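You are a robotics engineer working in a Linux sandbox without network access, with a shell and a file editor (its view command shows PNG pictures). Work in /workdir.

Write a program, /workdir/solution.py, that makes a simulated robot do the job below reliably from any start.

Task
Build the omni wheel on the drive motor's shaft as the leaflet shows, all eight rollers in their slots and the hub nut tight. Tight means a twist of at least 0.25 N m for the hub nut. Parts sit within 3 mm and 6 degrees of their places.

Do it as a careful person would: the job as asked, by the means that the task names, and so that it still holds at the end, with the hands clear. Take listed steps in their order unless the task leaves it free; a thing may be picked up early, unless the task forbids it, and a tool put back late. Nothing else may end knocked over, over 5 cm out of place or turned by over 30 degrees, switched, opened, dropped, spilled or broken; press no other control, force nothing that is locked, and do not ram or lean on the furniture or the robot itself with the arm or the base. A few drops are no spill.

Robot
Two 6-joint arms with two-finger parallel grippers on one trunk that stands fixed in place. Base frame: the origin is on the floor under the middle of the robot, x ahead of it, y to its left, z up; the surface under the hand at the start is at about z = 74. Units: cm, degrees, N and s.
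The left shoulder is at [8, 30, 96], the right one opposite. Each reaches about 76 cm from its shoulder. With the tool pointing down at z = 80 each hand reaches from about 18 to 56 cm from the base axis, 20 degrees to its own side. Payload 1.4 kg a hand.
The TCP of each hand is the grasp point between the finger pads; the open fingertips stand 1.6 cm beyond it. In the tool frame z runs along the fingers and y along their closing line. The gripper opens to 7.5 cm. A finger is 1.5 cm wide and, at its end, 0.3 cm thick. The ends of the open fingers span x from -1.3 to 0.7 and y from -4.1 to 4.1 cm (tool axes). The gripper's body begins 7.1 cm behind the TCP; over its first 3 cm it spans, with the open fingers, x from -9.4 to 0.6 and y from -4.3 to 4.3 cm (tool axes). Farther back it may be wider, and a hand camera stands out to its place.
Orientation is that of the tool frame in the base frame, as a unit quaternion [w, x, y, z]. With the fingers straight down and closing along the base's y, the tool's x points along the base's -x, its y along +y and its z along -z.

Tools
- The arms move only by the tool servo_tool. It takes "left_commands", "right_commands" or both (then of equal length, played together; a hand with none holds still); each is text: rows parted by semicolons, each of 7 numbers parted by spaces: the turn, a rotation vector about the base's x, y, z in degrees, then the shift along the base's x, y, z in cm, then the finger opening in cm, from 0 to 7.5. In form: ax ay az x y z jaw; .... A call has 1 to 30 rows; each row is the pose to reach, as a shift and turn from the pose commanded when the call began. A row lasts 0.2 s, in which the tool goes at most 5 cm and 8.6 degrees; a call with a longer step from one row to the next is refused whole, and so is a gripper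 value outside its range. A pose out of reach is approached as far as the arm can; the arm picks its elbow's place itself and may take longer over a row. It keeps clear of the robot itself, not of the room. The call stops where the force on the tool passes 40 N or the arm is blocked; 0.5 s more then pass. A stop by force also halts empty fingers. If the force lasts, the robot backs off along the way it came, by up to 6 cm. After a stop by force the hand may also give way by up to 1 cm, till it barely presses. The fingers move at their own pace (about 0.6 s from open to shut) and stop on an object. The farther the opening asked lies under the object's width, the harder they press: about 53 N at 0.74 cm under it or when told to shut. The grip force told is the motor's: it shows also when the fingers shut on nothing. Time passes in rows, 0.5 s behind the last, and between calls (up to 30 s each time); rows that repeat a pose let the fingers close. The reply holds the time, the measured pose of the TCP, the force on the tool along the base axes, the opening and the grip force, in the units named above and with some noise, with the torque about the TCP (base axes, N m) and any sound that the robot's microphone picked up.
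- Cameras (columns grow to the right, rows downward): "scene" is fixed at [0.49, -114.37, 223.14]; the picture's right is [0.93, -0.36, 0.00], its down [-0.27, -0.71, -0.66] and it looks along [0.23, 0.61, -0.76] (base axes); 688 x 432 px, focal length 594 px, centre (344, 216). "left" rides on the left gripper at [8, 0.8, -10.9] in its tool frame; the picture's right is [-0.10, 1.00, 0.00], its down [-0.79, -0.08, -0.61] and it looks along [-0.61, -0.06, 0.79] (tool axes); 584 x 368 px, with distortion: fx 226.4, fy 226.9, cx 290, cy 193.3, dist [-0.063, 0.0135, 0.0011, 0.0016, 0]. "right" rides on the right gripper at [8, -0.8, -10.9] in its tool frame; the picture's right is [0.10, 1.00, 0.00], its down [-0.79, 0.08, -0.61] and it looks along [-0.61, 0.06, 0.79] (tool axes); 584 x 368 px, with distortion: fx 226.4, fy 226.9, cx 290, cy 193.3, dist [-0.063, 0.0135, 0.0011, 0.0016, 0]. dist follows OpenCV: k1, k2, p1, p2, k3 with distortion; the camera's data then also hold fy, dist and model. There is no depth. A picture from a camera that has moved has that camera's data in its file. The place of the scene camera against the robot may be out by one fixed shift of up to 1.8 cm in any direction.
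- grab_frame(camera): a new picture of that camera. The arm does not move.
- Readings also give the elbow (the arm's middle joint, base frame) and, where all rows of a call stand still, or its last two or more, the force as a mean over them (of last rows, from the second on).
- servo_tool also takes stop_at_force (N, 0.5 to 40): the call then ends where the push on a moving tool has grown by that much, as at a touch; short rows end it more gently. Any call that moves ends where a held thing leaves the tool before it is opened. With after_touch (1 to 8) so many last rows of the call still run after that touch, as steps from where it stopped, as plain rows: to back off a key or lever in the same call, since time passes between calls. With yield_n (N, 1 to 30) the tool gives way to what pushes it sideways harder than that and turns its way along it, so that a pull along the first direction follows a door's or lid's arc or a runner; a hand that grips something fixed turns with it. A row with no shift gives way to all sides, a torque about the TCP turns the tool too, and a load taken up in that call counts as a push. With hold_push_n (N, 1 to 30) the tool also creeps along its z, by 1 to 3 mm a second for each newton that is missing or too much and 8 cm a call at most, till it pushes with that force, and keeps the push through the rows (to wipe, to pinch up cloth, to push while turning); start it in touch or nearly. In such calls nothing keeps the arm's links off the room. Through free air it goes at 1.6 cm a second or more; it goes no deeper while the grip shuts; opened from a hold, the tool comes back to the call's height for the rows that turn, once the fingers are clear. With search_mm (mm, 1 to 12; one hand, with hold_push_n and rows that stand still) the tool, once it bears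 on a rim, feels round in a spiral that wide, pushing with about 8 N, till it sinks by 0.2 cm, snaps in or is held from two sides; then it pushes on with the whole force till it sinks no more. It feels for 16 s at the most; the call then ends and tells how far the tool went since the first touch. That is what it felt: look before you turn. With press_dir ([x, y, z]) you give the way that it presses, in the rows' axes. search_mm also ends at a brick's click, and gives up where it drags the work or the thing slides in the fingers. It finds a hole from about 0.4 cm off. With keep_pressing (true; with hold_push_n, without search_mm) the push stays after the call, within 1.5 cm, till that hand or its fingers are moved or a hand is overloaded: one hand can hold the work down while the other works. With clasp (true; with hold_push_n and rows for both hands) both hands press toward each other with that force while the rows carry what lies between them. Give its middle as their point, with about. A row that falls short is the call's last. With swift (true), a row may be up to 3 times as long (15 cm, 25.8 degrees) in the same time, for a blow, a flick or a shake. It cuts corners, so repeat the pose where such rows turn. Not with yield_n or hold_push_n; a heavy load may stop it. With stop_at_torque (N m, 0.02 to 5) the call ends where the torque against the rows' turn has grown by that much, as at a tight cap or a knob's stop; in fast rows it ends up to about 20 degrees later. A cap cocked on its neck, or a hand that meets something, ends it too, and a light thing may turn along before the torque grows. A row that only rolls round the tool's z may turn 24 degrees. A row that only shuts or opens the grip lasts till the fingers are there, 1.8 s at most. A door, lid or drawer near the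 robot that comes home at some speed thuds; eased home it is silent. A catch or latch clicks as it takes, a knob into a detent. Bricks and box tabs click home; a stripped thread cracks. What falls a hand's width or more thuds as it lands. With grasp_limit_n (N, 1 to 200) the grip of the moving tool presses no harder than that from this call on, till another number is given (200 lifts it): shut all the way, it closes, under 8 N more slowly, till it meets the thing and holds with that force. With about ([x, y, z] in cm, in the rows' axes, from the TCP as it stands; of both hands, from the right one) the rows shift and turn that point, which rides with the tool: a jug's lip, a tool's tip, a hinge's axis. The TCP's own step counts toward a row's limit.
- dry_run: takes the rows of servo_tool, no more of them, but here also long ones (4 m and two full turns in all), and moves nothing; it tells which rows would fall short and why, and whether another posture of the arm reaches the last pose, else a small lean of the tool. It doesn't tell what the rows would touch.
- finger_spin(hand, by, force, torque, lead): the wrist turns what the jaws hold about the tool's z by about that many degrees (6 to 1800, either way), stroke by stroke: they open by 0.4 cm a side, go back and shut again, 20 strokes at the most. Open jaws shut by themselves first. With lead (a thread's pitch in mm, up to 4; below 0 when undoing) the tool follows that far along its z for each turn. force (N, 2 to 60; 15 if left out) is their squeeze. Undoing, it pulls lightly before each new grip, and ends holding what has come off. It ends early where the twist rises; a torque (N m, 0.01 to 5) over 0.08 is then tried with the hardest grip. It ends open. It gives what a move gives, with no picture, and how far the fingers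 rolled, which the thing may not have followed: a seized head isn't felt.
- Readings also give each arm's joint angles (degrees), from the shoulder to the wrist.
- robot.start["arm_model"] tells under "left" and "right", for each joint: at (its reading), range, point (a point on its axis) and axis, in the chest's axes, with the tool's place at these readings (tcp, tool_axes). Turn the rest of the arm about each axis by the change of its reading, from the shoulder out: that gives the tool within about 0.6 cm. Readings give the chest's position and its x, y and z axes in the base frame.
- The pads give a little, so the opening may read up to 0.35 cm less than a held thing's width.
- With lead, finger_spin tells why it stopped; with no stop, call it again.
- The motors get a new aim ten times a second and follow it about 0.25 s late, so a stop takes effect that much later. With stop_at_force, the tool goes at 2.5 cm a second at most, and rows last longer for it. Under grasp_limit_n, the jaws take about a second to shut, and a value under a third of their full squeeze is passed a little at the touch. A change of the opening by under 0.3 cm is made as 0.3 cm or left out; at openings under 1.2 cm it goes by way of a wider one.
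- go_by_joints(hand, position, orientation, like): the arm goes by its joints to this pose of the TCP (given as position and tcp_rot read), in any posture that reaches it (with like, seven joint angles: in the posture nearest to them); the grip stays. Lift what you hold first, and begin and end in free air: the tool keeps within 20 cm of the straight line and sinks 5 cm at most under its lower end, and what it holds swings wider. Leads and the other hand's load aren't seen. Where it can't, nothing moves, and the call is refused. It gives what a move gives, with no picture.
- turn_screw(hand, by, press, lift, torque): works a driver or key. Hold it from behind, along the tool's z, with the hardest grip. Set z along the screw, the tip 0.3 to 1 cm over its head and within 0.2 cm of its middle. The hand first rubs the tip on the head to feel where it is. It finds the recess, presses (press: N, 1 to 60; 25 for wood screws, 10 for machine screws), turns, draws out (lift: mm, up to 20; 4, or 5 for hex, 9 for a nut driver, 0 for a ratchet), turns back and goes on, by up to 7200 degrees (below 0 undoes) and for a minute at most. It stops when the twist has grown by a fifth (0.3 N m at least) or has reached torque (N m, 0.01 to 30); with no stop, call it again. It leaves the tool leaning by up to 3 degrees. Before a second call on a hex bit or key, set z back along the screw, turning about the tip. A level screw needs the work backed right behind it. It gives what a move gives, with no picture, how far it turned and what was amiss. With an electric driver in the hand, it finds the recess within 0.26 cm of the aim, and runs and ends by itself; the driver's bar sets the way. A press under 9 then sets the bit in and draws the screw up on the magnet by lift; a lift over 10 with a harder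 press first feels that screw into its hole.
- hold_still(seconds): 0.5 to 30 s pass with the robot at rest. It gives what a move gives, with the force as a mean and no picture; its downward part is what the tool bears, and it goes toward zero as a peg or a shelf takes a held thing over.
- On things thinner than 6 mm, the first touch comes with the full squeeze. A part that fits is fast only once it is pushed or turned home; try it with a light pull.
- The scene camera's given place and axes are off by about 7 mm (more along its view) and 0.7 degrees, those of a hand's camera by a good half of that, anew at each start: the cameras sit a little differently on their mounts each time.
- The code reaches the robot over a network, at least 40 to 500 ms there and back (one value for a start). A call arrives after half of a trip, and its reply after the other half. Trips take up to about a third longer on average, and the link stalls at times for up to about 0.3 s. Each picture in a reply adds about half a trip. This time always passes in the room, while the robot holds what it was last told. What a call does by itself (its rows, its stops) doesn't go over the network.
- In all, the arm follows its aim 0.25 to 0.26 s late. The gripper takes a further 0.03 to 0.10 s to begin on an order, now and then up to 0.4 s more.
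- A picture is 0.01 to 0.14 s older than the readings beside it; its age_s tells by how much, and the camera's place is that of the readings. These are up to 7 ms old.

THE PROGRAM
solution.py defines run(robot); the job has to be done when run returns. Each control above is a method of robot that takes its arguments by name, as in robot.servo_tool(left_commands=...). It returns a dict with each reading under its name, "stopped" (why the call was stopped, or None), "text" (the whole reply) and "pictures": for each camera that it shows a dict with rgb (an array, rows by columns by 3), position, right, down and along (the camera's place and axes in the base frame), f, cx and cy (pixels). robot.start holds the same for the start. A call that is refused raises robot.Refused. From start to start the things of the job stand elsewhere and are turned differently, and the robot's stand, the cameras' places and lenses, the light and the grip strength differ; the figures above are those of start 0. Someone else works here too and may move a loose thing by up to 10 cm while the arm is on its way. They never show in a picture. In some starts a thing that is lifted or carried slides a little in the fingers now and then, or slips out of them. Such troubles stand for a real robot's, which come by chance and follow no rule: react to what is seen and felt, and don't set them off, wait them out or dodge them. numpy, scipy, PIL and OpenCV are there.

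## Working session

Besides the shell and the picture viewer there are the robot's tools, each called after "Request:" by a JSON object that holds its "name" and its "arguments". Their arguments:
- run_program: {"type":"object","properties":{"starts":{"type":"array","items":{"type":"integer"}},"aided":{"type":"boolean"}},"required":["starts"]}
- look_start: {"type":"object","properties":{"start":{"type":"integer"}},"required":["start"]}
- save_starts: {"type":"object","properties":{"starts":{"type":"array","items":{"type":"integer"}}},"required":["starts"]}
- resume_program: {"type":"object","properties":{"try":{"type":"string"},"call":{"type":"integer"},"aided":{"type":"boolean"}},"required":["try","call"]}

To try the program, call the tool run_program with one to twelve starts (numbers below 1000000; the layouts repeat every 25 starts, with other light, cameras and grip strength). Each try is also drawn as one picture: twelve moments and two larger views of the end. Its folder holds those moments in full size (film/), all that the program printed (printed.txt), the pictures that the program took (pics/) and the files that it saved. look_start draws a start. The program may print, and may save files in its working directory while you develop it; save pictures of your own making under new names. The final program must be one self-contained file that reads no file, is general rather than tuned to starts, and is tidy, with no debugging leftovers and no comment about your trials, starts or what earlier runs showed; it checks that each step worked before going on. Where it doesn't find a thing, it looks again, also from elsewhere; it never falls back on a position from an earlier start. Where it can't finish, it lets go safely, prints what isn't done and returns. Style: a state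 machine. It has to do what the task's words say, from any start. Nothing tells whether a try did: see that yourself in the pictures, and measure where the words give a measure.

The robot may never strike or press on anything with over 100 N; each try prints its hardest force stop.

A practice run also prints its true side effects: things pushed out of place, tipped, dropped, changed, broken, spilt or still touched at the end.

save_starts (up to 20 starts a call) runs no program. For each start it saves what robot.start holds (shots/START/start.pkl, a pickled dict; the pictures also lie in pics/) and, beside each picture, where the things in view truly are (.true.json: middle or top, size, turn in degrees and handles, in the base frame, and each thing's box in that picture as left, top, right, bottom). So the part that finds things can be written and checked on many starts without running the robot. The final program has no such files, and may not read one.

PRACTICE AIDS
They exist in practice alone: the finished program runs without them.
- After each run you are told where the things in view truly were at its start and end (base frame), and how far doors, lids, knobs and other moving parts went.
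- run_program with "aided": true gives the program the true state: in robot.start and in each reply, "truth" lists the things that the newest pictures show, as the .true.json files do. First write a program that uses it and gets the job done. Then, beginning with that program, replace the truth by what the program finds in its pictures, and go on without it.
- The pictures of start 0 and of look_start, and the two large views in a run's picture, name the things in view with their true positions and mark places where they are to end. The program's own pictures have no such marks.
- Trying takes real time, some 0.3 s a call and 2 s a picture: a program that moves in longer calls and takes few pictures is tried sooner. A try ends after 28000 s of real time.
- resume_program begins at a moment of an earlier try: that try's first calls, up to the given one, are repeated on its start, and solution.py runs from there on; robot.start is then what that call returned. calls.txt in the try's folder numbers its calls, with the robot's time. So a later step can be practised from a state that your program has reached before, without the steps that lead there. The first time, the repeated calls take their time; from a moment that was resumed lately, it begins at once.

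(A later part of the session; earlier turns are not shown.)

```bash
cd /workdir; cat src/g_task.py
```

```text
# ---------------------------------------------------------------- the job

PARK, REST = (35, 25, 100, 0), (0, 25, 100, 0)                                     # bearing, reach, height, lean
SURVEY = [(15, 26, 100, 0), (-35, 26, 100, 0), (-25, 38, 98, 5), (8, 38, 98, 5)]
MORE_STATIONS = [(25, 34, 98, 10), (-5, 48, 96, 25), (-32, 50, 96, 30), (-55, 34, 98, 10)]
MOTOR_VIEWS = [(26, -50, 25, -30), (22, -20, 45, 0), (26, 10, 20, 0), (22, 40, 40, 20), (26, 60, 25, 30)]
NEAR_VIEWS = [(32, 0, 25, 0), (26, 45, 35, 0), (20, -30, 25, 0)]
CLOSE_VIEWS = [(19, 0, 30, 0), (19, 40, 35, 0)]
WHEEL_VIEWS = [(18, 0, 20, 0), (18, 45, 35, 0), (18, -45, 35, 0)]                  # distance, side, slant, roll
MOST_SETBACKS = 20
THREAD_PITCH = 0.125
TIGHT = 0.7         # N m as read, which leaves room for the wrist's friction over the 0.25 N m asked


class Builder:
    """The state machine. Each state is a method that returns the next state.

    survey, then for each part: choose > fetch > carry > seat > release; then reach_nut > stroke > firm_up.
    inspect comes before the cover and at the end. A setback leads to recover, and from there through
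    put_down or search back to choose. A part that has fallen upside down goes through fetch > tip_over.
    """

    def __init__(self, robot):
        self.robot, self.bench = robot, Bench()
        self.arms = [Arm(robot, 'left'), Arm(robot, 'right')]
        self.arm, self.job = self.arms[0], None      # the arm at work, and its job
        self.setbacks, self.failures = 0, Counter()
        self.wheel_lost = self.searched = self.inspected = self.tight = False
        self.stroke_poses, self.turned = None, 0.0

    def run(self):
        state = self.survey
        while state and self.setbacks < MOST_SETBACKS + 6:      # the last few are for letting go and leaving
            try:
                state = state()
            except (Setback, self.robot.Refused, ValueError) as trouble:
                print('Setback:', trouble)
                self.setbacks += 1
                state = self.recover
        undone = ['the %s is not in place' % seat for seat in SEATS if seat not in self.bench.mounted]
        undone += [] if self.tight else ['the nut is not tight']
        print('Not done: ' + '; '.join(undone) if undone else 'The wheel is built and its nut is tight.')

    # ---- moving about and looking

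    def park(self, arm, place=PARK):
        goal = station(arm, *place)
        if np.abs(arm.q - goal).max() > 6:
            arm.sweep(route(arm, goal, self.bench.obstacles()), rest=0)

    def travel(self, arm, goal):
        """Takes an arm to the goal joints, after the other arm has made way."""
        if arm is not self.arm:
            self.park(self.arm)
        self.arm = arm
        arm.sweep(route(arm, goal, self.bench.obstacles()))

    def look(self):
        view = self.arm.snap()
        if self.arm.held:
            self.bench.see_held(view)
        return view

    def views_of(self, target, angles, arms=None):
        """Pictures of a place from the given angles, by the nearer arm first."""
        for arm in arms or sorted(self.arms, key=lambda arm: norm(target - arm.base) - 10 * (arm is self.arm)):
            for distance, side, slant, roll in angles:
                goal = viewpoint(arm, target, self.bench.obstacles(), distance, side + self.variation(), slant, roll)
                if goal is not None:
                    self.travel(arm, goal)
                    yield arm.snap()

    def views_from(self, arm, stations):
        for k, (bearing, *rest) in enumerate(stations):
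            arm.jaw = 7.5 - 1.5 * (k % 2)       # the fingers, at two openings, tell where the camera sits
            goal = station(arm, bearing + self.variation(), *rest)
            if clearance(arm.true_pose(goal)[None], arm.jaw, self.bench.obstacles(), 1)[0] > 0:
                self.travel(arm, goal)
                yield arm.snap()

    def variation(self):
        """Degrees by which the viewpoints change after each setback."""
        return 12 * np.sin(2.4 * self.setbacks)

    # ---- states: finding things

    def survey(self):
        """Looks over the bench with both hands, which also calibrates the arms."""
        def sight(views, shapes, sigma=spread(5, 2)):
            return [fit for view in views for shape in shapes for fit in sightings(view, new_group(shape), [], sigma)]

        views, large = [], (MOTOR, HALF, COVER, CRADLE)
        for arm in self.arms:
            arm.sweep([raised(arm, arm.q, 98.0), station(arm, *PARK)], rest=0)
        for arm in self.arms:
            own = list(self.views_from(arm, SURVEY + MORE_STATIONS * (self.setbacks > 0)))
            arm.calibrate_camera(own)
            views += own
        fits = sight(views, large)
        self.bench.map_out(self.arms, views, fits)
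        close = list(self.views_of(self.bench.motor.place + 3 * UP, MOTOR_VIEWS, self.arms[::-1]))
        fits, views = fits + sight(close, large), views + close
        self.bench.map_out(self.arms, views, fits)
        self.bench.map_out(self.arms, views, fits + sight(views, [NUT], spread([1, 1, 8], 0.3)))
        return self.choose

    def search(self):
        """Looks for a missing thing: first where it was last, then round the motor and over the whole bench."""
        bench, group = self.bench, self.bench.missing[0]
        rounds = [self.views_of(np.r_[group[0].place[:2], TABLE], NEAR_VIEWS),
                  *(self.views_from(arm, SURVEY + MORE_STATIONS) for arm in self.arms),
                  self.views_of(bench.motor.place + 3 * UP, MOTOR_VIEWS)]
        for view in (view for views in rounds for view in views):
            for fit in bench.spot(view, group)[:2]:
                fit.adopt(group)
                closer = islice(self.views_of(group[0].place, CLOSE_VIEWS), 2)
                if any(bench.see_stray(close, group) for close in closer):
                    bench.add(bench.missing.pop(0))
                    return self.choose
        self.searched = True
        raise Setback('the %s is not to be seen' % group[0].shape.name)

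    def find_wheel(self):
        """Looks for the wheel from other sides."""
        views = self.views_of(self.bench.seat_pose('cover')[:3, 3], WHEEL_VIEWS + NEAR_VIEWS)
        self.need_wheel(any(self.bench.see_wheel(view) for view in views))
        return self.choose

    def need_wheel(self, seen):
        self.wheel_lost = not seen
        if not seen:
            raise Setback('the wheel is not to be seen')

    def inspect(self):
        """Looks at the wheel from several sides till every mounted part has been seen in its seat."""
        bench = self.bench
        doubtful = {seat: [] for seat in bench.mounted}
        for view in self.views_of(bench.seat_pose('cover')[:3, 3], WHEEL_VIEWS):
            bench.see_wheel(view)
            for seat in list(doubtful):
                doubtful[seat].append(bench.see_alone(view, bench.mounted[seat]))
                if self.is_seated(seat, doubtful[seat][-1]):
                    del doubtful[seat]
            if not doubtful:
                break
        for seat, fits in reversed(doubtful.items()):
            if any(fit.seen > 12 for fit in fits):
                return self.take_back(seat, max(fits, key=lambda fit: fit.evidence))
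        self.inspected = True
        return self.choose

    def is_seated(self, seat, fit):
        offset = self.bench.offset(seat, fit.pose)
        if seat == 'nut' and self.tight:
            home = offset[2] < 0.3
        elif fit.shape is ROLLER and 'cover' in self.bench.mounted:     # the cover hides much of it
            home = norm(offset) < 0.7
        else:
            home = HANDLING[fit.shape].is_home(offset)
        return fit.quality > GOOD_FIT and fit.seen > 8 and home

    def take_back(self, seat, fit):
        """Gives up a mounted part that is not in its seat, so that it is mounted anew."""
        bench = self.bench
        if 'nut' in bench.mounted and (seat != 'nut' or self.turned > 0):
            print('The %s does not sit right, and the nut is already on.' % seat)
            self.setbacks = MOST_SETBACKS
            del bench.mounted[seat]
            return self.finish
        if fit.quality > GOOD_FIT:
            fit.adopt(fit.group)
            bench.add([bench.mounted.pop(seat)])
        else:
            bench.lose(fit.group)
        raise Setback('the %s is not in its seat' % seat)

    # ---- states: mounting a part

    def choose(self):
        bench, self.job = self.bench, None
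        seats = bench.next_seats()
        if self.setbacks >= MOST_SETBACKS:
            return self.finish
        if self.wheel_lost:
            return self.find_wheel
        if bench.missing and not (self.searched and bench.next_parts()):
            return self.search
        self.searched = False
        if not self.inspected and seats in (['cover'], []):
            return self.inspect
        if not seats:
            return self.finish if self.tight else self.reach_nut
        self.job = plan_job(bench, self.arms, self.arm, self.failures)
        if not np.isfinite(self.job.cost):
            part = self.job.part
            bench.lose(bench.group(part))
            raise Setback('no hand can get at the %s' % part.shape.name)
        self.setbacks += self.job.seat is None
        return self.fetch

    def fetch(self):
        """Closes in on the part, looking again at each step, and lifts it."""
        job = self.job
        arm, part, planned = job.arm, job.part, job.part.pose
        arm.jaw = job.handling.opening
        self.travel(arm, raised(arm, arm.joints(backed_off(job.grasp, 2.5)), job.grasp[2, 3] + 5))
        self.see_part(planned)
        arm.glide(backed_off(job.grasp, 2.5))
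        self.see_part(planned)
        arm.trim(np.zeros(3), backed_off(job.grasp, 2.5)[:3, 3], 0.3, 0.8)
        arm.glide(job.grasp)
        arm.trim(np.zeros(3), job.grasp[:3, 3], 0.12, 0.1)
        arm.shut()
        if abs(arm.width - job.handling.width) > 0.4:
            if not part.cradle:
                self.bench.lose([part])
            raise Setback('the fingers missed the %s' % part.shape.name)
        grip = inv(job.grip)
        grip[[0, 2], 3] = (inv(arm.pose) @ part.pose)[[0, 2], 3]
        arm.hold(part, grip)
        self.lift()
        self.look()
        return self.carry if job.seat else self.tip_over if job.overturned else self.put_down

    def see_part(self, planned):
        """Corrects where the part to be fetched lies, which must be near where it was planned for."""
        bench, part = self.bench, self.job.part
        view, group = self.look(), bench.group(part)
        if not bench.see_loose(view, group):
            bench.lose(group)
            raise Setback('the %s is not where it was' % group[0].shape.name)
        if part.cradle:
            fit = bench.see_alone(view, part)
            if fit.seen > 12 and (not is_real(fit, expected=True) or norm(fit.pose[:3, 3] - part.place) > 0.3):
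                part.cradle = None
                bench.lose([part])
                raise Setback('the roller is not in its cradle')
        moved = gap(part.pose, planned)
        if norm(moved[3:]) > 1.2 or (norm(moved[:3]) > 8 and part.shape is not NUT):
            raise Setback('the %s has moved' % group[0].shape.name)

    def lift(self):
        """Takes the tool straight up from what it works at, with a held part clear of the shaft."""
        part, rise = self.arm.held, 2.5
        if part and norm(part.place[:2] - self.bench.motor.place[:2]) < 1.5:
            rise = max(rise, TABLE + STUD_TOP + 0.7 - part.place[2])
        self.arm.glide(self.arm.true_pose(raised(self.arm, self.arm.q, self.arm.pose[2, 3] + rise)))

    def over_seat(self, height, slant=0.0, aside=0.0, twist=0.0):
        """The tool pose that holds the part at a height over its seat, slanted down its slope and set aside."""
        job = self.job
        step = np.r_[np.cross(UP, job.slope) * slant + UP * twist, job.slope * aside + UP * height]
        return nudge(self.bench.seat_pose(job.seat) @ job.turn_to, step) @ inv(job.part.grip)

    def poised(self):
        """The tool pose from which the part is set down."""
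        way = self.job.handling
        return self.arm.swung_up(self.over_seat(way.entry, way.slant, way.aside), 0.65)

    def height(self):
        """How far the part is above its seat."""
        return self.bench.offset(self.job.seat, self.job.part.pose)[2]

    def carry(self):
        """Brings the part over its seat, in the way that suits how it lies in the fingers."""
        job, bench = self.job, self.bench
        arm, way = job.arm, job.handling
        (cost,), (job.turn_to,) = way.rate_seating(arm, [job.part], job.seat, inv(job.part.grip)[None], bench)
        if not np.isfinite(cost):
            raise Setback('the %s cannot be seated as it is held' % job.part.shape.name)
        above = self.over_seat(way.hover)
        self.travel(arm, raised(arm, arm.joints(above), above[2, 3] + 1))
        self.need_wheel(bench.see_wheel(self.look()))
        return self.seat

    def align(self, target):
        """Brings the tool by sight to the pose that target gives after each look; tells whether the way was free."""
        arm, part = self.arm, self.job.part
        arm.glide(target())
        for _ in range(3):
            self.bench.see_wheel(self.look())
            tool = target()
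            miss = gap(tool @ part.grip, part.pose)
            if miss[5] < -1.2:
                return False
            if norm(miss[3:5]) < 0.15 and abs(miss[5]) < 0.3 and norm(miss[:3]) < 1.5:
                break
            if norm(miss[3:]) > 0.4 or norm(miss[:3]) > 1.2:
                arm.glide(tool)
            arm.trim(part.grip[:3, 3], (tool @ part.grip)[:3, 3], 0.1, 0.2)
        return True

    def pick_slope(self, attempt):
        """Takes in turn the two slopes that start nearest the middle of the seat and within reach."""
        job = self.job
        slopes, costs = job.handling.slopes @ self.bench.seat_pose(job.seat)[:3, :3].T, []
        for job.slope in slopes:
            tool = self.poised()
            off_centre = norm(self.bench.offset(job.seat, tool @ job.part.grip)[:2])
            costs.append(off_centre + max(4 - job.arm.room(job.arm.joints(tool)), 0))
        best = [k for k in np.argsort(costs)[:2] if costs[k] < min(costs) + 1.5]
        job.slope = slopes[best[attempt % len(best)]]

    def seat(self):
        """Tries to put the part into its seat; later attempts scatter along the line of sight, which is least sure."""
        job = self.job
        arm, way = job.arm, job.handling
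        for attempt, nearer in enumerate((0, 0, 0.15, -0.15, 0.3, -0.3)):
            scatter = shift(*unit(arm.pose[:3, 0] * [1, 1, 0]) * (way.seems_nearer + nearer))
            if job.part.shape is HALF and self.height() > way.hover - 1.2:      # it has yet to pass the stud
                self.align(lambda: scatter @ self.over_seat(way.hover))
            self.pick_slope(attempt)
            if self.align(lambda: scatter @ self.poised()) and self.enter() and self.press_home():
                return self.release
            arm.relax()
            arm.glide(shift(0, 0, max(way.entry + 0.65 - self.height(), 0.6)) @ arm.pose)
        self.inspected = False
        raise Setback('the %s does not go into its seat' % job.part.shape.name)

    def enter(self):
        """Sets the part down slanted and drags it till it catches; tells whether it then sank."""
        job = self.job
        arm, way, middle = job.arm, job.handling, job.part.grip[:3, 3]
        drag = -np.sign(way.aside) * way.drag * job.slope
        arm.dip(middle, self.bench.seat_pose(job.seat)[2, 3] + way.entry - 0.1, 1.0)
        arm.bear(middle, [(self.over_seat(way.entry - 0.1, way.slant), drag - way.weight * UP),
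                          (self.over_seat(way.entry - way.sink, way.slant), 0.3 * drag - 0.6 * way.push * UP),
                          (self.over_seat(way.entry - way.sink, way.slant / 2), 0.3 * drag - 0.6 * way.push * UP)])
        return self.height() < way.entry - 0.7 * way.sink

    def press_home(self):
        """Levels the part and presses it down, working it to and fro; tells whether it was seen at home."""
        job = self.job
        way, sideways = job.handling, np.zeros(3)
        for k, twist in enumerate((0, 2, -2, 0)):
            job.arm.bear(job.part.grip[:3, 3], [(self.over_seat(way.rest, twist=twist), sideways - way.push * UP)])
            seen = self.bench.see_wheel(self.look())
            offset = self.bench.offset(job.seat, job.part.pose)
            if seen and way.is_home(offset - 0.06 * k * UP):      # the last of the way it drops by itself
                return True
            if offset[2] > way.entry - 0.2 or norm(offset[:2]) > 0.8:
                break
            sideways = -unit(offset * [1, 1, 0]) * (1.2 + k) * (norm(offset[:2]) > 0.15)
        return False

    def release(self):
        """Lets the part go and looks whether it stays in its seat."""
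        job, bench = self.job, self.bench
        job.arm.let_go(job.handling.release)
        job.part.pose = shift(0, 0, job.handling.rest) @ bench.seat_pose(job.seat)
        bench.loose.remove(job.part)
        bench.mounted[job.seat] = job.part
        self.back_off()
        view = self.look()
        bench.see_wheel(view)
        return self.choose if self.is_seated(job.seat, bench.see_alone(view, job.part)) else self.inspect

    def back_off(self):
        """Draws the open fingers off a part."""
        tool = backed_off(self.arm.pose, 2.5)
        if self.arm.room(self.arm.joints(tool)) > 0:
            self.arm.glide(tool)
        else:
            self.lift()

    # ---- states: tightening the nut

    def reach_nut(self):
        arm, self.stroke_poses = plan_stroke(self.arms, self.bench.seat_pose('nut'))
        arm.jaw = HANDLING[NUT].opening
        self.travel(arm, arm.joints(shift(0, 0, 2.7) @ self.at_nut()[0]))
        self.see_nut()
        return self.stroke

    def at_nut(self):
        """The tool poses of a stroke, at the nut's present height."""
        height = self.bench.offset('nut', self.bench.mounted['nut'].pose)[2]
        return self.bench.seat_pose('nut') @ shift(0, 0, max(height, 0)) @ self.stroke_poses

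    def see_nut(self):
        view = self.look()
        self.need_wheel(self.bench.see_wheel(view))
        fit = self.bench.see_alone(view, self.bench.mounted['nut'])
        if fit.quality > GOOD_FIT:
            fit.adopt(fit.group)

    def grip_nut(self, force):
        arm, tool = self.arm, self.at_nut()[0]
        if norm(gap(tool, arm.pose)[3:]) > 0.5:
            arm.glide(tool)
        arm.trim(np.zeros(3), tool[:3, 3], 0.15, 0.15)
        arm.shut(force)
        if abs(arm.width - HANDLING[NUT].width) > 0.4:
            self.inspected = False
            raise Setback('the fingers missed the nut')

    def turn_back(self):
        """Opens the fingers and takes them back round the nut to the start of a stroke."""
        arm = self.arm
        arm.let_go(HANDLING[NUT].opening)
        joints = arm.joints(self.at_nut())
        arm.sweep(list(joints[:norm(joints - arm.q).argmin() + 1][::-1]), rest=2)
        self.see_nut()

    def stroke(self):
        """Runs the nut down by one stroke, with a light grip, till it bears."""
        arm, nut = self.arm, self.bench.mounted['nut']
        if self.turned > 3 * 360 * HANDLING[NUT].rest / THREAD_PITCH:
            print('The nut does not draw down.')
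            self.back_off()
            return self.finish
        self.grip_nut(12)
        joints, push = arm.joints(self.at_nut()), arm.give(np.zeros(3), -UP)
        free = arm.play([b + arm.lead(a, b) + push for a, b in zip(joints, joints[1:])], 2, stop_at_torque=0.25)
        turn = 6.4 * norm(joints - arm.q).argmin()
        nut.pose = nut.pose @ rot(2, -turn) @ shift(0, 0, -THREAD_PITCH * turn / 360)
        self.turned += turn + 10
        self.turn_back()
        return self.stroke if free else self.firm_up

    def firm_up(self):
        """Turns the nut on in small steps, with the full grip, till the twist is reached."""
        arm = self.arm
        self.grip_nut(200)
        joints = arm.joints(self.at_nut()[:10])
        for goal in [q for a, b in zip(joints, joints[1:]) for q in ((a + b) / 2, b)]:
            arm.play([goal + arm.lead(arm.q, goal)], 2)
            if arm.twist > TIGHT:
                self.tight, self.inspected = True, False
                arm.let_go(HANDLING[NUT].opening)
                self.back_off()
                return self.choose
        self.turn_back()
        return self.stroke

    # ---- states: getting out of trouble

    def recover(self):
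        """Takes the hand out of where a step failed."""
        arm, part = self.arm, self.arm.held
        if self.job:
            self.failures[arm.name, self.job.seat] += not arm.slipped
        if arm.slipped:
            self.bench.lose([part])
        if arm.jaw == 0 and (arm.slipped or not part):
            arm.let_go(min(arm.width + 0.8, 7.5))
        else:
            arm.relax()
        self.lift()
        for each in self.arms:
            each.settle()
        if arm.held:
            return self.put_down if self.setbacks < MOST_SETBACKS + 3 else self.abandon
        if self.bench.motor is None:
            return self.survey if self.setbacks < 3 else self.finish
        return self.choose

    def bring_over(self, poses):
        """Carries the held part over the first pose that the arm can give it; returns the tool pose for that."""
        arm, part, way = self.arm, self.arm.held, self.job.handling
        obstacles = self.bench.obstacles() + [Thing(BERTH, self.bench.motor.pose)]
        for pose in poses:
            (cost,), (turn,) = way.rate(arm, pose, inv(part.grip)[None], obstacles, way.opening, 2.5)
            if cost < 5:
                tool = pose @ turn @ inv(part.grip)
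                self.travel(arm, arm.joints(shift(0, 0, 2.5) @ tool))
                return tool
        raise Setback('there is no place to put the %s' % part.shape.name)

    def put_down(self):
        """Lays the held part on a free spot of the table, to be taken anew."""
        arm, part, bench = self.arm, self.arm.held, self.bench
        self.look()
        lying = shift(0, 0, part.shape.high[2]) @ OVER if self.job.overturned else np.eye(4)
        options = product((0, 0.6, 1.5), bench.free_spots(part.shape.radius), (0.0, 60.0, 120.0))
        tool = self.bring_over(shift(*spot, part.table_height + drop) @ rot(2, turn) @ lying
                               for drop, spot, turn in options)
        arm.bear(part.grip[:3, 3], [(shift(0, 0, -0.5) @ tool, -UP)])
        arm.let_go(self.job.handling.opening)
        part.pose = level(part.pose, part.table_height) @ lying
        self.back_off()
        if not bench.see_loose(self.look(), [part]):
            bench.lose([part])
        return self.choose

    def tip_over(self):
        """Stands an overturned part on its rim, well past upright, and lets it tip onto its right side."""
        arm, part, bench = self.arm, self.arm.held, self.bench
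        rim, spots = part.shape.high[0], bench.free_spots(part.shape.radius + 2)
        options = product((0.5, 2.0, 3.5), (50.0, 58.0, 66.0), spots[::1 + len(spots) // 30], np.arange(0.0, 360, 30))
        arm.glide(self.bring_over(shift(*spot, TABLE + drop) @ rot(2, turn) @ rot(1, slant) @ shift(-rim)
                                  for drop, slant, spot, turn in options))
        arm.let_go(self.job.handling.release)
        part.pose = level(part.pose, part.table_height)
        bench.lose([part])
        self.lift()
        return self.choose

    def abandon(self):
        """Lowers a part for which there is no place till it touches, and lets it go."""
        arm = self.arm
        with suppress(Setback):
            arm.play([arm.joints(shift(0, 0, TABLE - arm.pose[2, 3]) @ arm.pose)], stop_at_force=10)
        arm.let_go(self.job.handling.release)
        self.lift()
        return self.finish

    def finish(self):
        """Takes the hands clear."""
        for arm in sorted(self.arms, key=lambda arm: arm is not self.arm):
            self.park(arm, REST)


def run(robot):
    Builder(robot).run()
```

```bash
cd /workdir; cat src/f_plan.py; cat tmp/dips.py
```

```text
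# ---------------------------------------------------------------- planning

def hand_points():
    """Points of the hand: x, y, z, the finger they move with, and the clearance they need."""
    points = []
    for z in (1.6, 1.25, 0.9, 0.5, 0.1, -0.35, -0.8, -1.5, -2.2, -3.0, -3.8, -4.6, -5.3):
        front, thickness = (np.interp(-z, -FINGER_SECTIONS[:, 0], FINGER_SECTIONS[:, k]) for k in (2, 3))
        back = np.interp(z, (-5.3, -3.7, -0.8, 1.6), (-9.4, -6.5, -2.7, -0.67))      # it flares where no camera sees it
        for x, y, side in product(np.linspace(back, front, 5 - int(0.6 * back)), (0, thickness), (1, -1)):
            points.append((x, side * y, z, side, 0.06 + 0.06 * (1.6 - z)))
    points += [(x, y, -7.2, 0, 1.0) for x in np.linspace(-9, 0.6, 7) for y in np.linspace(-6, 6, 9)]
    points += [(8.8, 0, -11.9, 0, 2.8), (5.5, 0, -14, 0, 2.0), (-4.4, 0, -13, 0, 5.0), (-4.4, 0, -17, 0, 5.0)]
    return np.array(points)


HAND = hand_points()


def clearance(poses, opening, obstacles, most, load=None):
    """How much more room than it needs the hand has at each pose, up to most."""
    points, needs = HAND[:, :3] + HAND[:, 3:4] * [0, opening / 2, 0], HAND[:, 4]
    if load:
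        extra = carry(load.grip, load.shape.edges[::max(1, len(load.shape.edges) // 250), :3])
        points, needs = np.vstack([points, extra]), np.r_[needs, np.zeros(len(extra))]
    points, needs = carry(poses, points).reshape(-1, 3), np.tile(needs, len(poses))
    room = np.minimum(points[:, 2] - TABLE - needs, most)
    for thing in obstacles:
        if (norm(poses[:, :3, 3] - thing.place) < thing.shape.radius + 23).any():
            room = np.minimum(room, thing.distance(points, needs + most) - needs)
    return room.reshape(len(poses), -1).min(1)


def backed_off(poses, distance):
    """Tool poses drawn back as nearly upward as the fingers can slide off what is between them."""
    closing = poses[..., :3, 1]
    way = unit(UP - closing * closing[..., 2:])
    return shift(*np.moveaxis(way * distance, -1, 0)) @ poses


def pinch(lean, height, inset):
    """Tool pose that pinches a part's axis at a height, the inset from the fingertips, leaning along its x."""
    return shift(0, 0, height) @ rot(1, -lean) @ DOWN @ shift(0.025 + 0.354 * inset, 0, inset - 1.6)


def tip_inset(lean, depth):
    """The inset at which the leaning fingertips end the given depth under the pinch."""
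    s, c = np.sin(np.radians(lean)), np.cos(np.radians(lean))
    return (depth - 0.66 * np.abs(s)) / (c + 0.354 * s)


def nut_grip(lean):
    return pinch(lean, 1.15, tip_inset(lean, 0.8))


@dataclass(eq=False)
class Handling:
    """How a kind of part is held and seated. Heights count from its seat.

    The fits are closer than the arm can aim. So a part is set down slanted and a little aside,
    dragged till its low edge catches, and only then levelled and pressed home.
    """
    width: float              # between the fingers
    opening: float            # of the jaws on their way to it
    release: float            # of the jaws on letting go
    grips: np.ndarray         # tool poses in the part's frame
    grip_costs: np.ndarray
    turns: np.ndarray         # turns of the part that make no difference
    hover: float              # above this height it moves freely
    entry: float              # at this height the close fit begins
    home: float               # below this height it is seated
    slopes: np.ndarray        # the sides that may be slanted down
    slant: float
    aside: float              # along the slope
    drag: float               # the force that takes it back from there
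    weight: float             # the force that keeps it down meanwhile
    sink: float               # how far it then goes in before it is levelled
    push: float               # the force that presses it home
    rest: float = 0.0         # at this height it is let go
    play: float = 0.6         # how far aside it may seem when it is seated
    seems_nearer: float = 0.0     # to the camera than it is, while it is held
    turn_costs: object = 0.0

    def rate(self, arm, pose, grips, obstacles, opening, rise):
        """For each grip, the cost of holding a part at this pose in the best way, and the turn that takes."""
        tools = pose @ self.turns[None] @ grips[:, None]
        room = np.minimum(arm.room(arm.joints(tools)), arm.room(arm.joints(shift(0, 0, rise) @ tools)))
        cost = np.where(room > 1.5, np.maximum(12 - room, 0) ** 2 / 50 + self.turn_costs, np.inf)
        free = np.full(cost.shape, 0.2)
        for distance in (0.1, 1.0, 2.5):
            alive = np.isfinite(cost) & (free > -0.3)
            if alive.any():
                poses = backed_off(tools[alive], distance)
                free[alive] = np.minimum(free[alive], clearance(poses, opening, obstacles, 0.2))
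        cost += np.where(free > -0.3, 40 * (0.2 - free) ** 2, np.inf)
        return cost.min(1), self.turns[cost.argmin(1)]

    def rate_taking(self, arm, part, bench):
        obstacles = bench.obstacles() if part.shape in (HALF, COVER) else bench.obstacles(part)
        return self.rate(arm, part.pose, self.grips, obstacles, self.opening, 2.5)

    def rate_seating(self, arm, parts, seat, grips, bench):
        pose = bench.seat_pose(seat)
        itself = [Thing(parts[0].shape, pose)] if parts[0].shape in (HALF, COVER) else []
        return self.rate(arm, pose, grips, bench.obstacles(*parts) + itself, self.release, self.hover)

    def is_home(self, offset):
        return norm(offset[:2]) < self.play and -0.5 < offset[2] < self.home


LEANS = np.arange(-10.0, 51.0, 5.0)
LEAN_COSTS = ((LEANS - 16) / 18) ** 2
ROLLS = np.arange(-36.0, 37.0, 3.0)
QUARTERS = rot(2, 90.0 * np.arange(4))
DIAGONALS = unit(np.array([(1, 1, 0), (1, -1, 0), (-1, 1, 0), (-1, -1, 0)], float))
HANDLING = {
    HALF: Handling(
        width=2.55, opening=4.2, release=3.8, turns=QUARTERS,
        grips=pinch(LEANS, 2.1, tip_inset(LEANS, 0.78)), grip_costs=LEAN_COSTS,
        hover=STUD_TOP - COLLAR + 0.7, entry=SQUARE_TOP - COLLAR, home=0.45,
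        slopes=DIAGONALS, slant=5, aside=0.3, drag=3, weight=1.5, sink=0.4, push=6),
    ROLLER: Handling(
        width=2.45, opening=3.6, release=3.15,
        turns=np.vstack([rot(0, ROLLS), rot(2, 180.0) @ rot(0, ROLLS)]), turn_costs=np.tile((ROLLS / 16) ** 2, 2),
        grips=np.vstack([pinch(LEANS, 0, 0.8), pinch(LEANS, 0, 0.55)]), grip_costs=np.r_[LEAN_COSTS, LEAN_COSTS + 1],
        hover=2.6, entry=1.37, home=0.25, play=0.35,
        slopes=np.array([(1.0, 0, 0), (-1, 0, 0)]), slant=7, aside=-0.25, drag=3, weight=0.5, sink=0.9, push=2.5),
    COVER: Handling(
        width=5.1, opening=6.6, release=6.2, turns=QUARTERS,
        grips=np.vstack([rot(2, turn) @ pinch(LEANS, 1.3, tip_inset(LEANS, 0.62)) for turn in (0.0, 45.0)]),
        grip_costs=np.tile(LEAN_COSTS, 2), hover=STUD_TOP - COLLAR - HUB + 1.3, entry=BOSS_TOP - HUB, home=0.25,
        slopes=DIAGONALS, slant=5, aside=0.45, drag=3, weight=1.5, sink=0.4, push=6),
    NUT: Handling(
        width=4.65, opening=6.4, release=6.4, turns=rot(2, 30.0 * np.arange(12)),
        grips=nut_grip(LEANS), grip_costs=LEAN_COSTS,
        hover=3.4, entry=STUD_TOP - COLLAR - HUB - COVER_HEIGHT, rest=0.8, home=1.2, seems_nearer=0.12,
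        slopes=DIAGONALS, slant=9, aside=0.25, drag=2.5, weight=3, sink=0.4, push=4.5),
}

STEEP = np.array([40.0, 45.0, 50.0])     # an overturned part is taken at a steep lean, to leave room for turning it
BY_A_SPOKE = dict(
    width=0.6, opening=2.2, release=3.2, turns=rot(2, 45.0 * np.arange(8)), grip_costs=(50 - STEEP) / 5,
    grips=rot(2, 202.5) @ shift(-4.0) @ OVER @ pinch(STEEP, -0.4, tip_inset(STEEP, 0.95)))
OVERTURNED = {
    HALF: replace(HANDLING[HALF], **BY_A_SPOKE),
    COVER: replace(HANDLING[COVER], **BY_A_SPOKE),
    NUT: replace(HANDLING[NUT], grips=OVER @ pinch(STEEP, -0.8, tip_inset(STEEP, 0.75)), grip_costs=(50 - STEEP) / 5),
}
BY_THE_ENDS = replace(      # for a roller that has no room at its sides
    HANDLING[ROLLER], width=4.2, opening=5.6, release=5.6, grip_costs=np.array([6, 7, 7, 9, 9]),
    grips=rot(1, np.array([0, 7, -7, 14, -14.0])) @ rot(2, 90.0) @ pinch(0.0, 0, 0.65))


class Job:
    """One part's way into a seat, or onto the table if the seat is None, with the best grip for that."""

    def __init__(self, arm, part, seat, handling, costs, turns):
        self.arm, self.part, self.seat, self.handling = arm, part, seat, handling
        best = costs.argmin()
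        self.cost, self.grip, self.turn_from = costs[best], handling.grips[best], turns[best]
        self.overturned, self.turn_to, self.slope = part.overturned, np.eye(4), np.zeros(3)

    @property
    def grasp(self):
        return self.part.pose @ self.turn_from @ self.grip


def plan_job(bench, arms, last_arm, failures):
    """The next job: the hardest of those that the next step takes, as its neighbours would make it harder."""
    seats, parts = bench.next_seats(), bench.next_parts()
    way = (OVERTURNED if parts[0].overturned else HANDLING)[parts[0].shape]
    dice = np.random.default_rng(sum(failures.values()))

    def job(arm, part, seat, way, costs, turns):
        whims = min(failures[arm.name, seat], 2) * dice.random(len(costs))      # a new try takes a new grip
        return Job(arm, part, seat, way, costs + way.grip_costs + whims + 2 * failures[arm.name, seat], turns)

    options = {(i, j): [] for i, j in product(range(len(parts)), range(len(seats)))}
    for arm in arms:
        seatings = [way.rate_seating(arm, parts, seat, way.grips, bench)[0] for seat in seats]
        takings = [way.rate_taking(arm, part, bench) for part in parts]
        for i, j in options:
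            options[i, j].append(job(arm, parts[i], seats[j], way, takings[i][0] + seatings[j], takings[i][1]))
    jobs = {pair: min(options[pair], key=lambda job: job.cost) for pair in options}
    costs = np.reshape([min(job.cost, 100) for job in jobs.values()], (len(parts), len(seats)))
    direct = [jobs[pair] for pair in zip(*linear_sum_assignment(costs)) if np.isfinite(jobs[pair].cost)]
    if direct:
        return max(direct, key=lambda job: min(job.cost, 5) + 1.5 * (job.arm is last_arm))
    ways = [way, BY_THE_ENDS] if parts[0].shape is ROLLER else [way]
    relays = [job(arm, part, None, way, *way.rate_taking(arm, part, bench))
              for arm, part, way in product(arms, parts, ways)]
    return min(relays, key=lambda job: job.cost)


def plan_stroke(arms, seat_pose):
    """The arm and the tool poses, from the nut, of the longest clockwise stroke."""
    best = (-np.inf, None, None)
    for arm, lean in product(arms, np.arange(0.0, 41.0, 5.0)):
        tools = rot(2, np.arange(360, -360, -6.4)) @ nut_grip(lean)
        room = arm.room(arm.joints(shift(0, 0, [[0], [3.5]]) @ seat_pose @ tools)).min(0)
        for first, end in np.flatnonzero(np.diff(np.r_[0, room > 4, 0])).reshape(-1, 2):
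            count = min(end - first, 29)
            first += (end - first - count) // 2
            merit = count - abs(lean - 10) / 5 + min(room[first:first + count].min(), 12) / 6
            if count > 5 and merit > best[0]:
                best = (merit, arm, tools[first:first + count])
    if best[1] is None:
        raise Setback('no arm can turn the nut')
    return best[1:]


def raised(arm, q, height):
    """Joints that lift the tool to a height, drawing it in and leaning it only as far as need be."""
    T = arm.true_pose(q)
    if T[2, 3] >= height:
        return q
    plane = shift(*T[:3, 3]) @ rot(2, q[0])
    pull, lean = np.array(sorted(product(range(0, 21, 2), range(0, 41, 5)), key=lambda c: 2 * c[0] + c[1]), float).T
    options = arm.joints(plane @ shift(-pull, 0, height - T[2, 3]) @ rot(1, -lean) @ inv(plane) @ T)
    return options[np.argmax(np.minimum(arm.room(options), 3))]


def route(arm, goal, obstacles):
    """Waypoints of the lowest way to the goal joints that keeps well clear of things, if need be after a sidestep."""
    best = (-np.inf, None)
    sidesteps = arm.joints(shift(*carry(rot(2, 45.0 * np.arange(8)), [4, 0, 1]).T) @ arm.pose)
    starts = [arm.q, *sidesteps[arm.room(sidesteps) > 0]]
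    for start, height in [*product(starts, TABLE + np.array([8, 11, 15, 17.5, 20])), (arm.q, TABLE + 26)]:
        first, last = raised(arm, start, height), raised(arm, goal, height)
        across = np.linspace(first, last, 2 + int(np.abs(last - first)[3:5].max() / 35))    # a swinging wrist dips
        waypoints = [start, first, *(raised(arm, q, height) for q in across[1:-1]), last, goal]
        legs = zip([arm.q] + waypoints, waypoints)
        poses = arm.true_pose(np.array([q for leg in legs for q in arm.between(*leg, 1.2)]))
        free = clearance(poses, max(arm.width, arm.jaw), obstacles, 2.0, arm.held)
        ends = np.minimum(norm(poses[:, :3, 3] - poses[0, :3, 3]) + 2 * free[0],
                          norm(poses[:, :3, 3] - poses[-1, :3, 3]) + 2 * free[-1])
        spare = (free - np.minimum(0.5 * ends - 0.5, 1.8)).min()
        if spare >= 0:
            return waypoints
        if spare > best[0] + 0.15:
            best = (spare, waypoints)
    return best[1]


def station(arm, bearing, reach, height, lean):
    """Joints that put the tool at a bearing (outward) and a reach from the arm's base."""
    at = shift(*arm.base[:2]) @ rot(2, 1.0 * bearing * arm.side) @ shift(reach, 0, height)
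    return arm.joints(at @ rot(1, -1.0 * lean) @ DOWN)


def viewpoint(arm, target, obstacles, distance, side=0.0, slant=30.0, roll=0.0):
    """Joints from which the camera sees the target, about as asked: how far, from which side and how steeply."""
    offsets = np.array(list(product((0, -4, 4, 8, 13), range(-60, 61, 15), (0, -10, 10, 20, 30), (0, -20, 20))), float)
    far, turn, lean, twist = (offsets + [distance, side, slant, roll]).T
    bearing = np.degrees(np.arctan2(*(target - arm.base)[1::-1]))
    camera = shift(*target) @ rot(2, bearing + turn) @ rot(1, -lean) @ rot(2, twist) @ shift(0, 0, far)
    tools = camera @ rot(1, 17.0) @ DOWN @ shift(*-arm.mount[:3, 3])
    q = arm.joints(tools)
    cost = ((offsets / [4, 25, 12, 25]) ** 2).sum(1) + np.where((arm.room(q) > 3) & (tools[:, 0, 3] < 64), 0, np.inf)
    order = np.argsort(cost)[:min(40, np.isfinite(cost).sum())]
    clear = order[clearance(tools[order], 7.5, obstacles, 2.5, arm.held) > 2] if len(order) else order
    return q[clear[0]] if len(clear) else None
import glob,re,sys,numpy as np
np.set_printoptions(precision=2,suppress=True,linewidth=200)
name=sys.argv[1]; R=[]
for d in sorted(sum((glob.glob('/workdir/runs/%s_*'%a) for a in sys.argv[2:]),[])):
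    txt=open(d+'/dev.txt').read()
    for blk in txt.split('\nCHOOSE @')[1:]:
        m=re.search(r' job (\w+) ([a-z ]+) \[',blk)
        if not m or m[2]!=name: continue
        for k,a in enumerate(blk.split('   dip ')[1:]):
            t=re.match(r'\d+ off\[([^\]]*)\] rot\[([^\]]*)\] f\[([^\]]*)\].*\n.*bear \d+ off\[([^\]]*)\] rot\[([^\]]*)\] f\[([^\]]*)\]',a)
            if not t: continue
            o,r,f,o2,r2,f2=(np.array(t[j].replace(',',' ').split(),float) for j in range(1,7))
            s=np.cross(r,[0,0,1]); s/=np.linalg.norm(s); c=np.cross([0,0,1],s)
            R.append(('PRESS True' in a,o@s,abs(o@c),o[2],f[2],o2@s,o2[2],f2[2],k,int(d[-3:])))
R=np.array(R,float); print('ok along across z fz | along z fz | attempt start'); print(len(R),R[:,0].mean())
if len(R)<100: print(R[R[:,0]==0])
for j,n in ((1,'along'),(2,'across'),(3,'z'),(4,'fz')):
    X=R[np.argsort(R[:,j])]
    print(n,[('%.2f'%x[:,j].mean(),'%.2f'%x[:,0].mean()) for x in np.array_split(X,5)])
```

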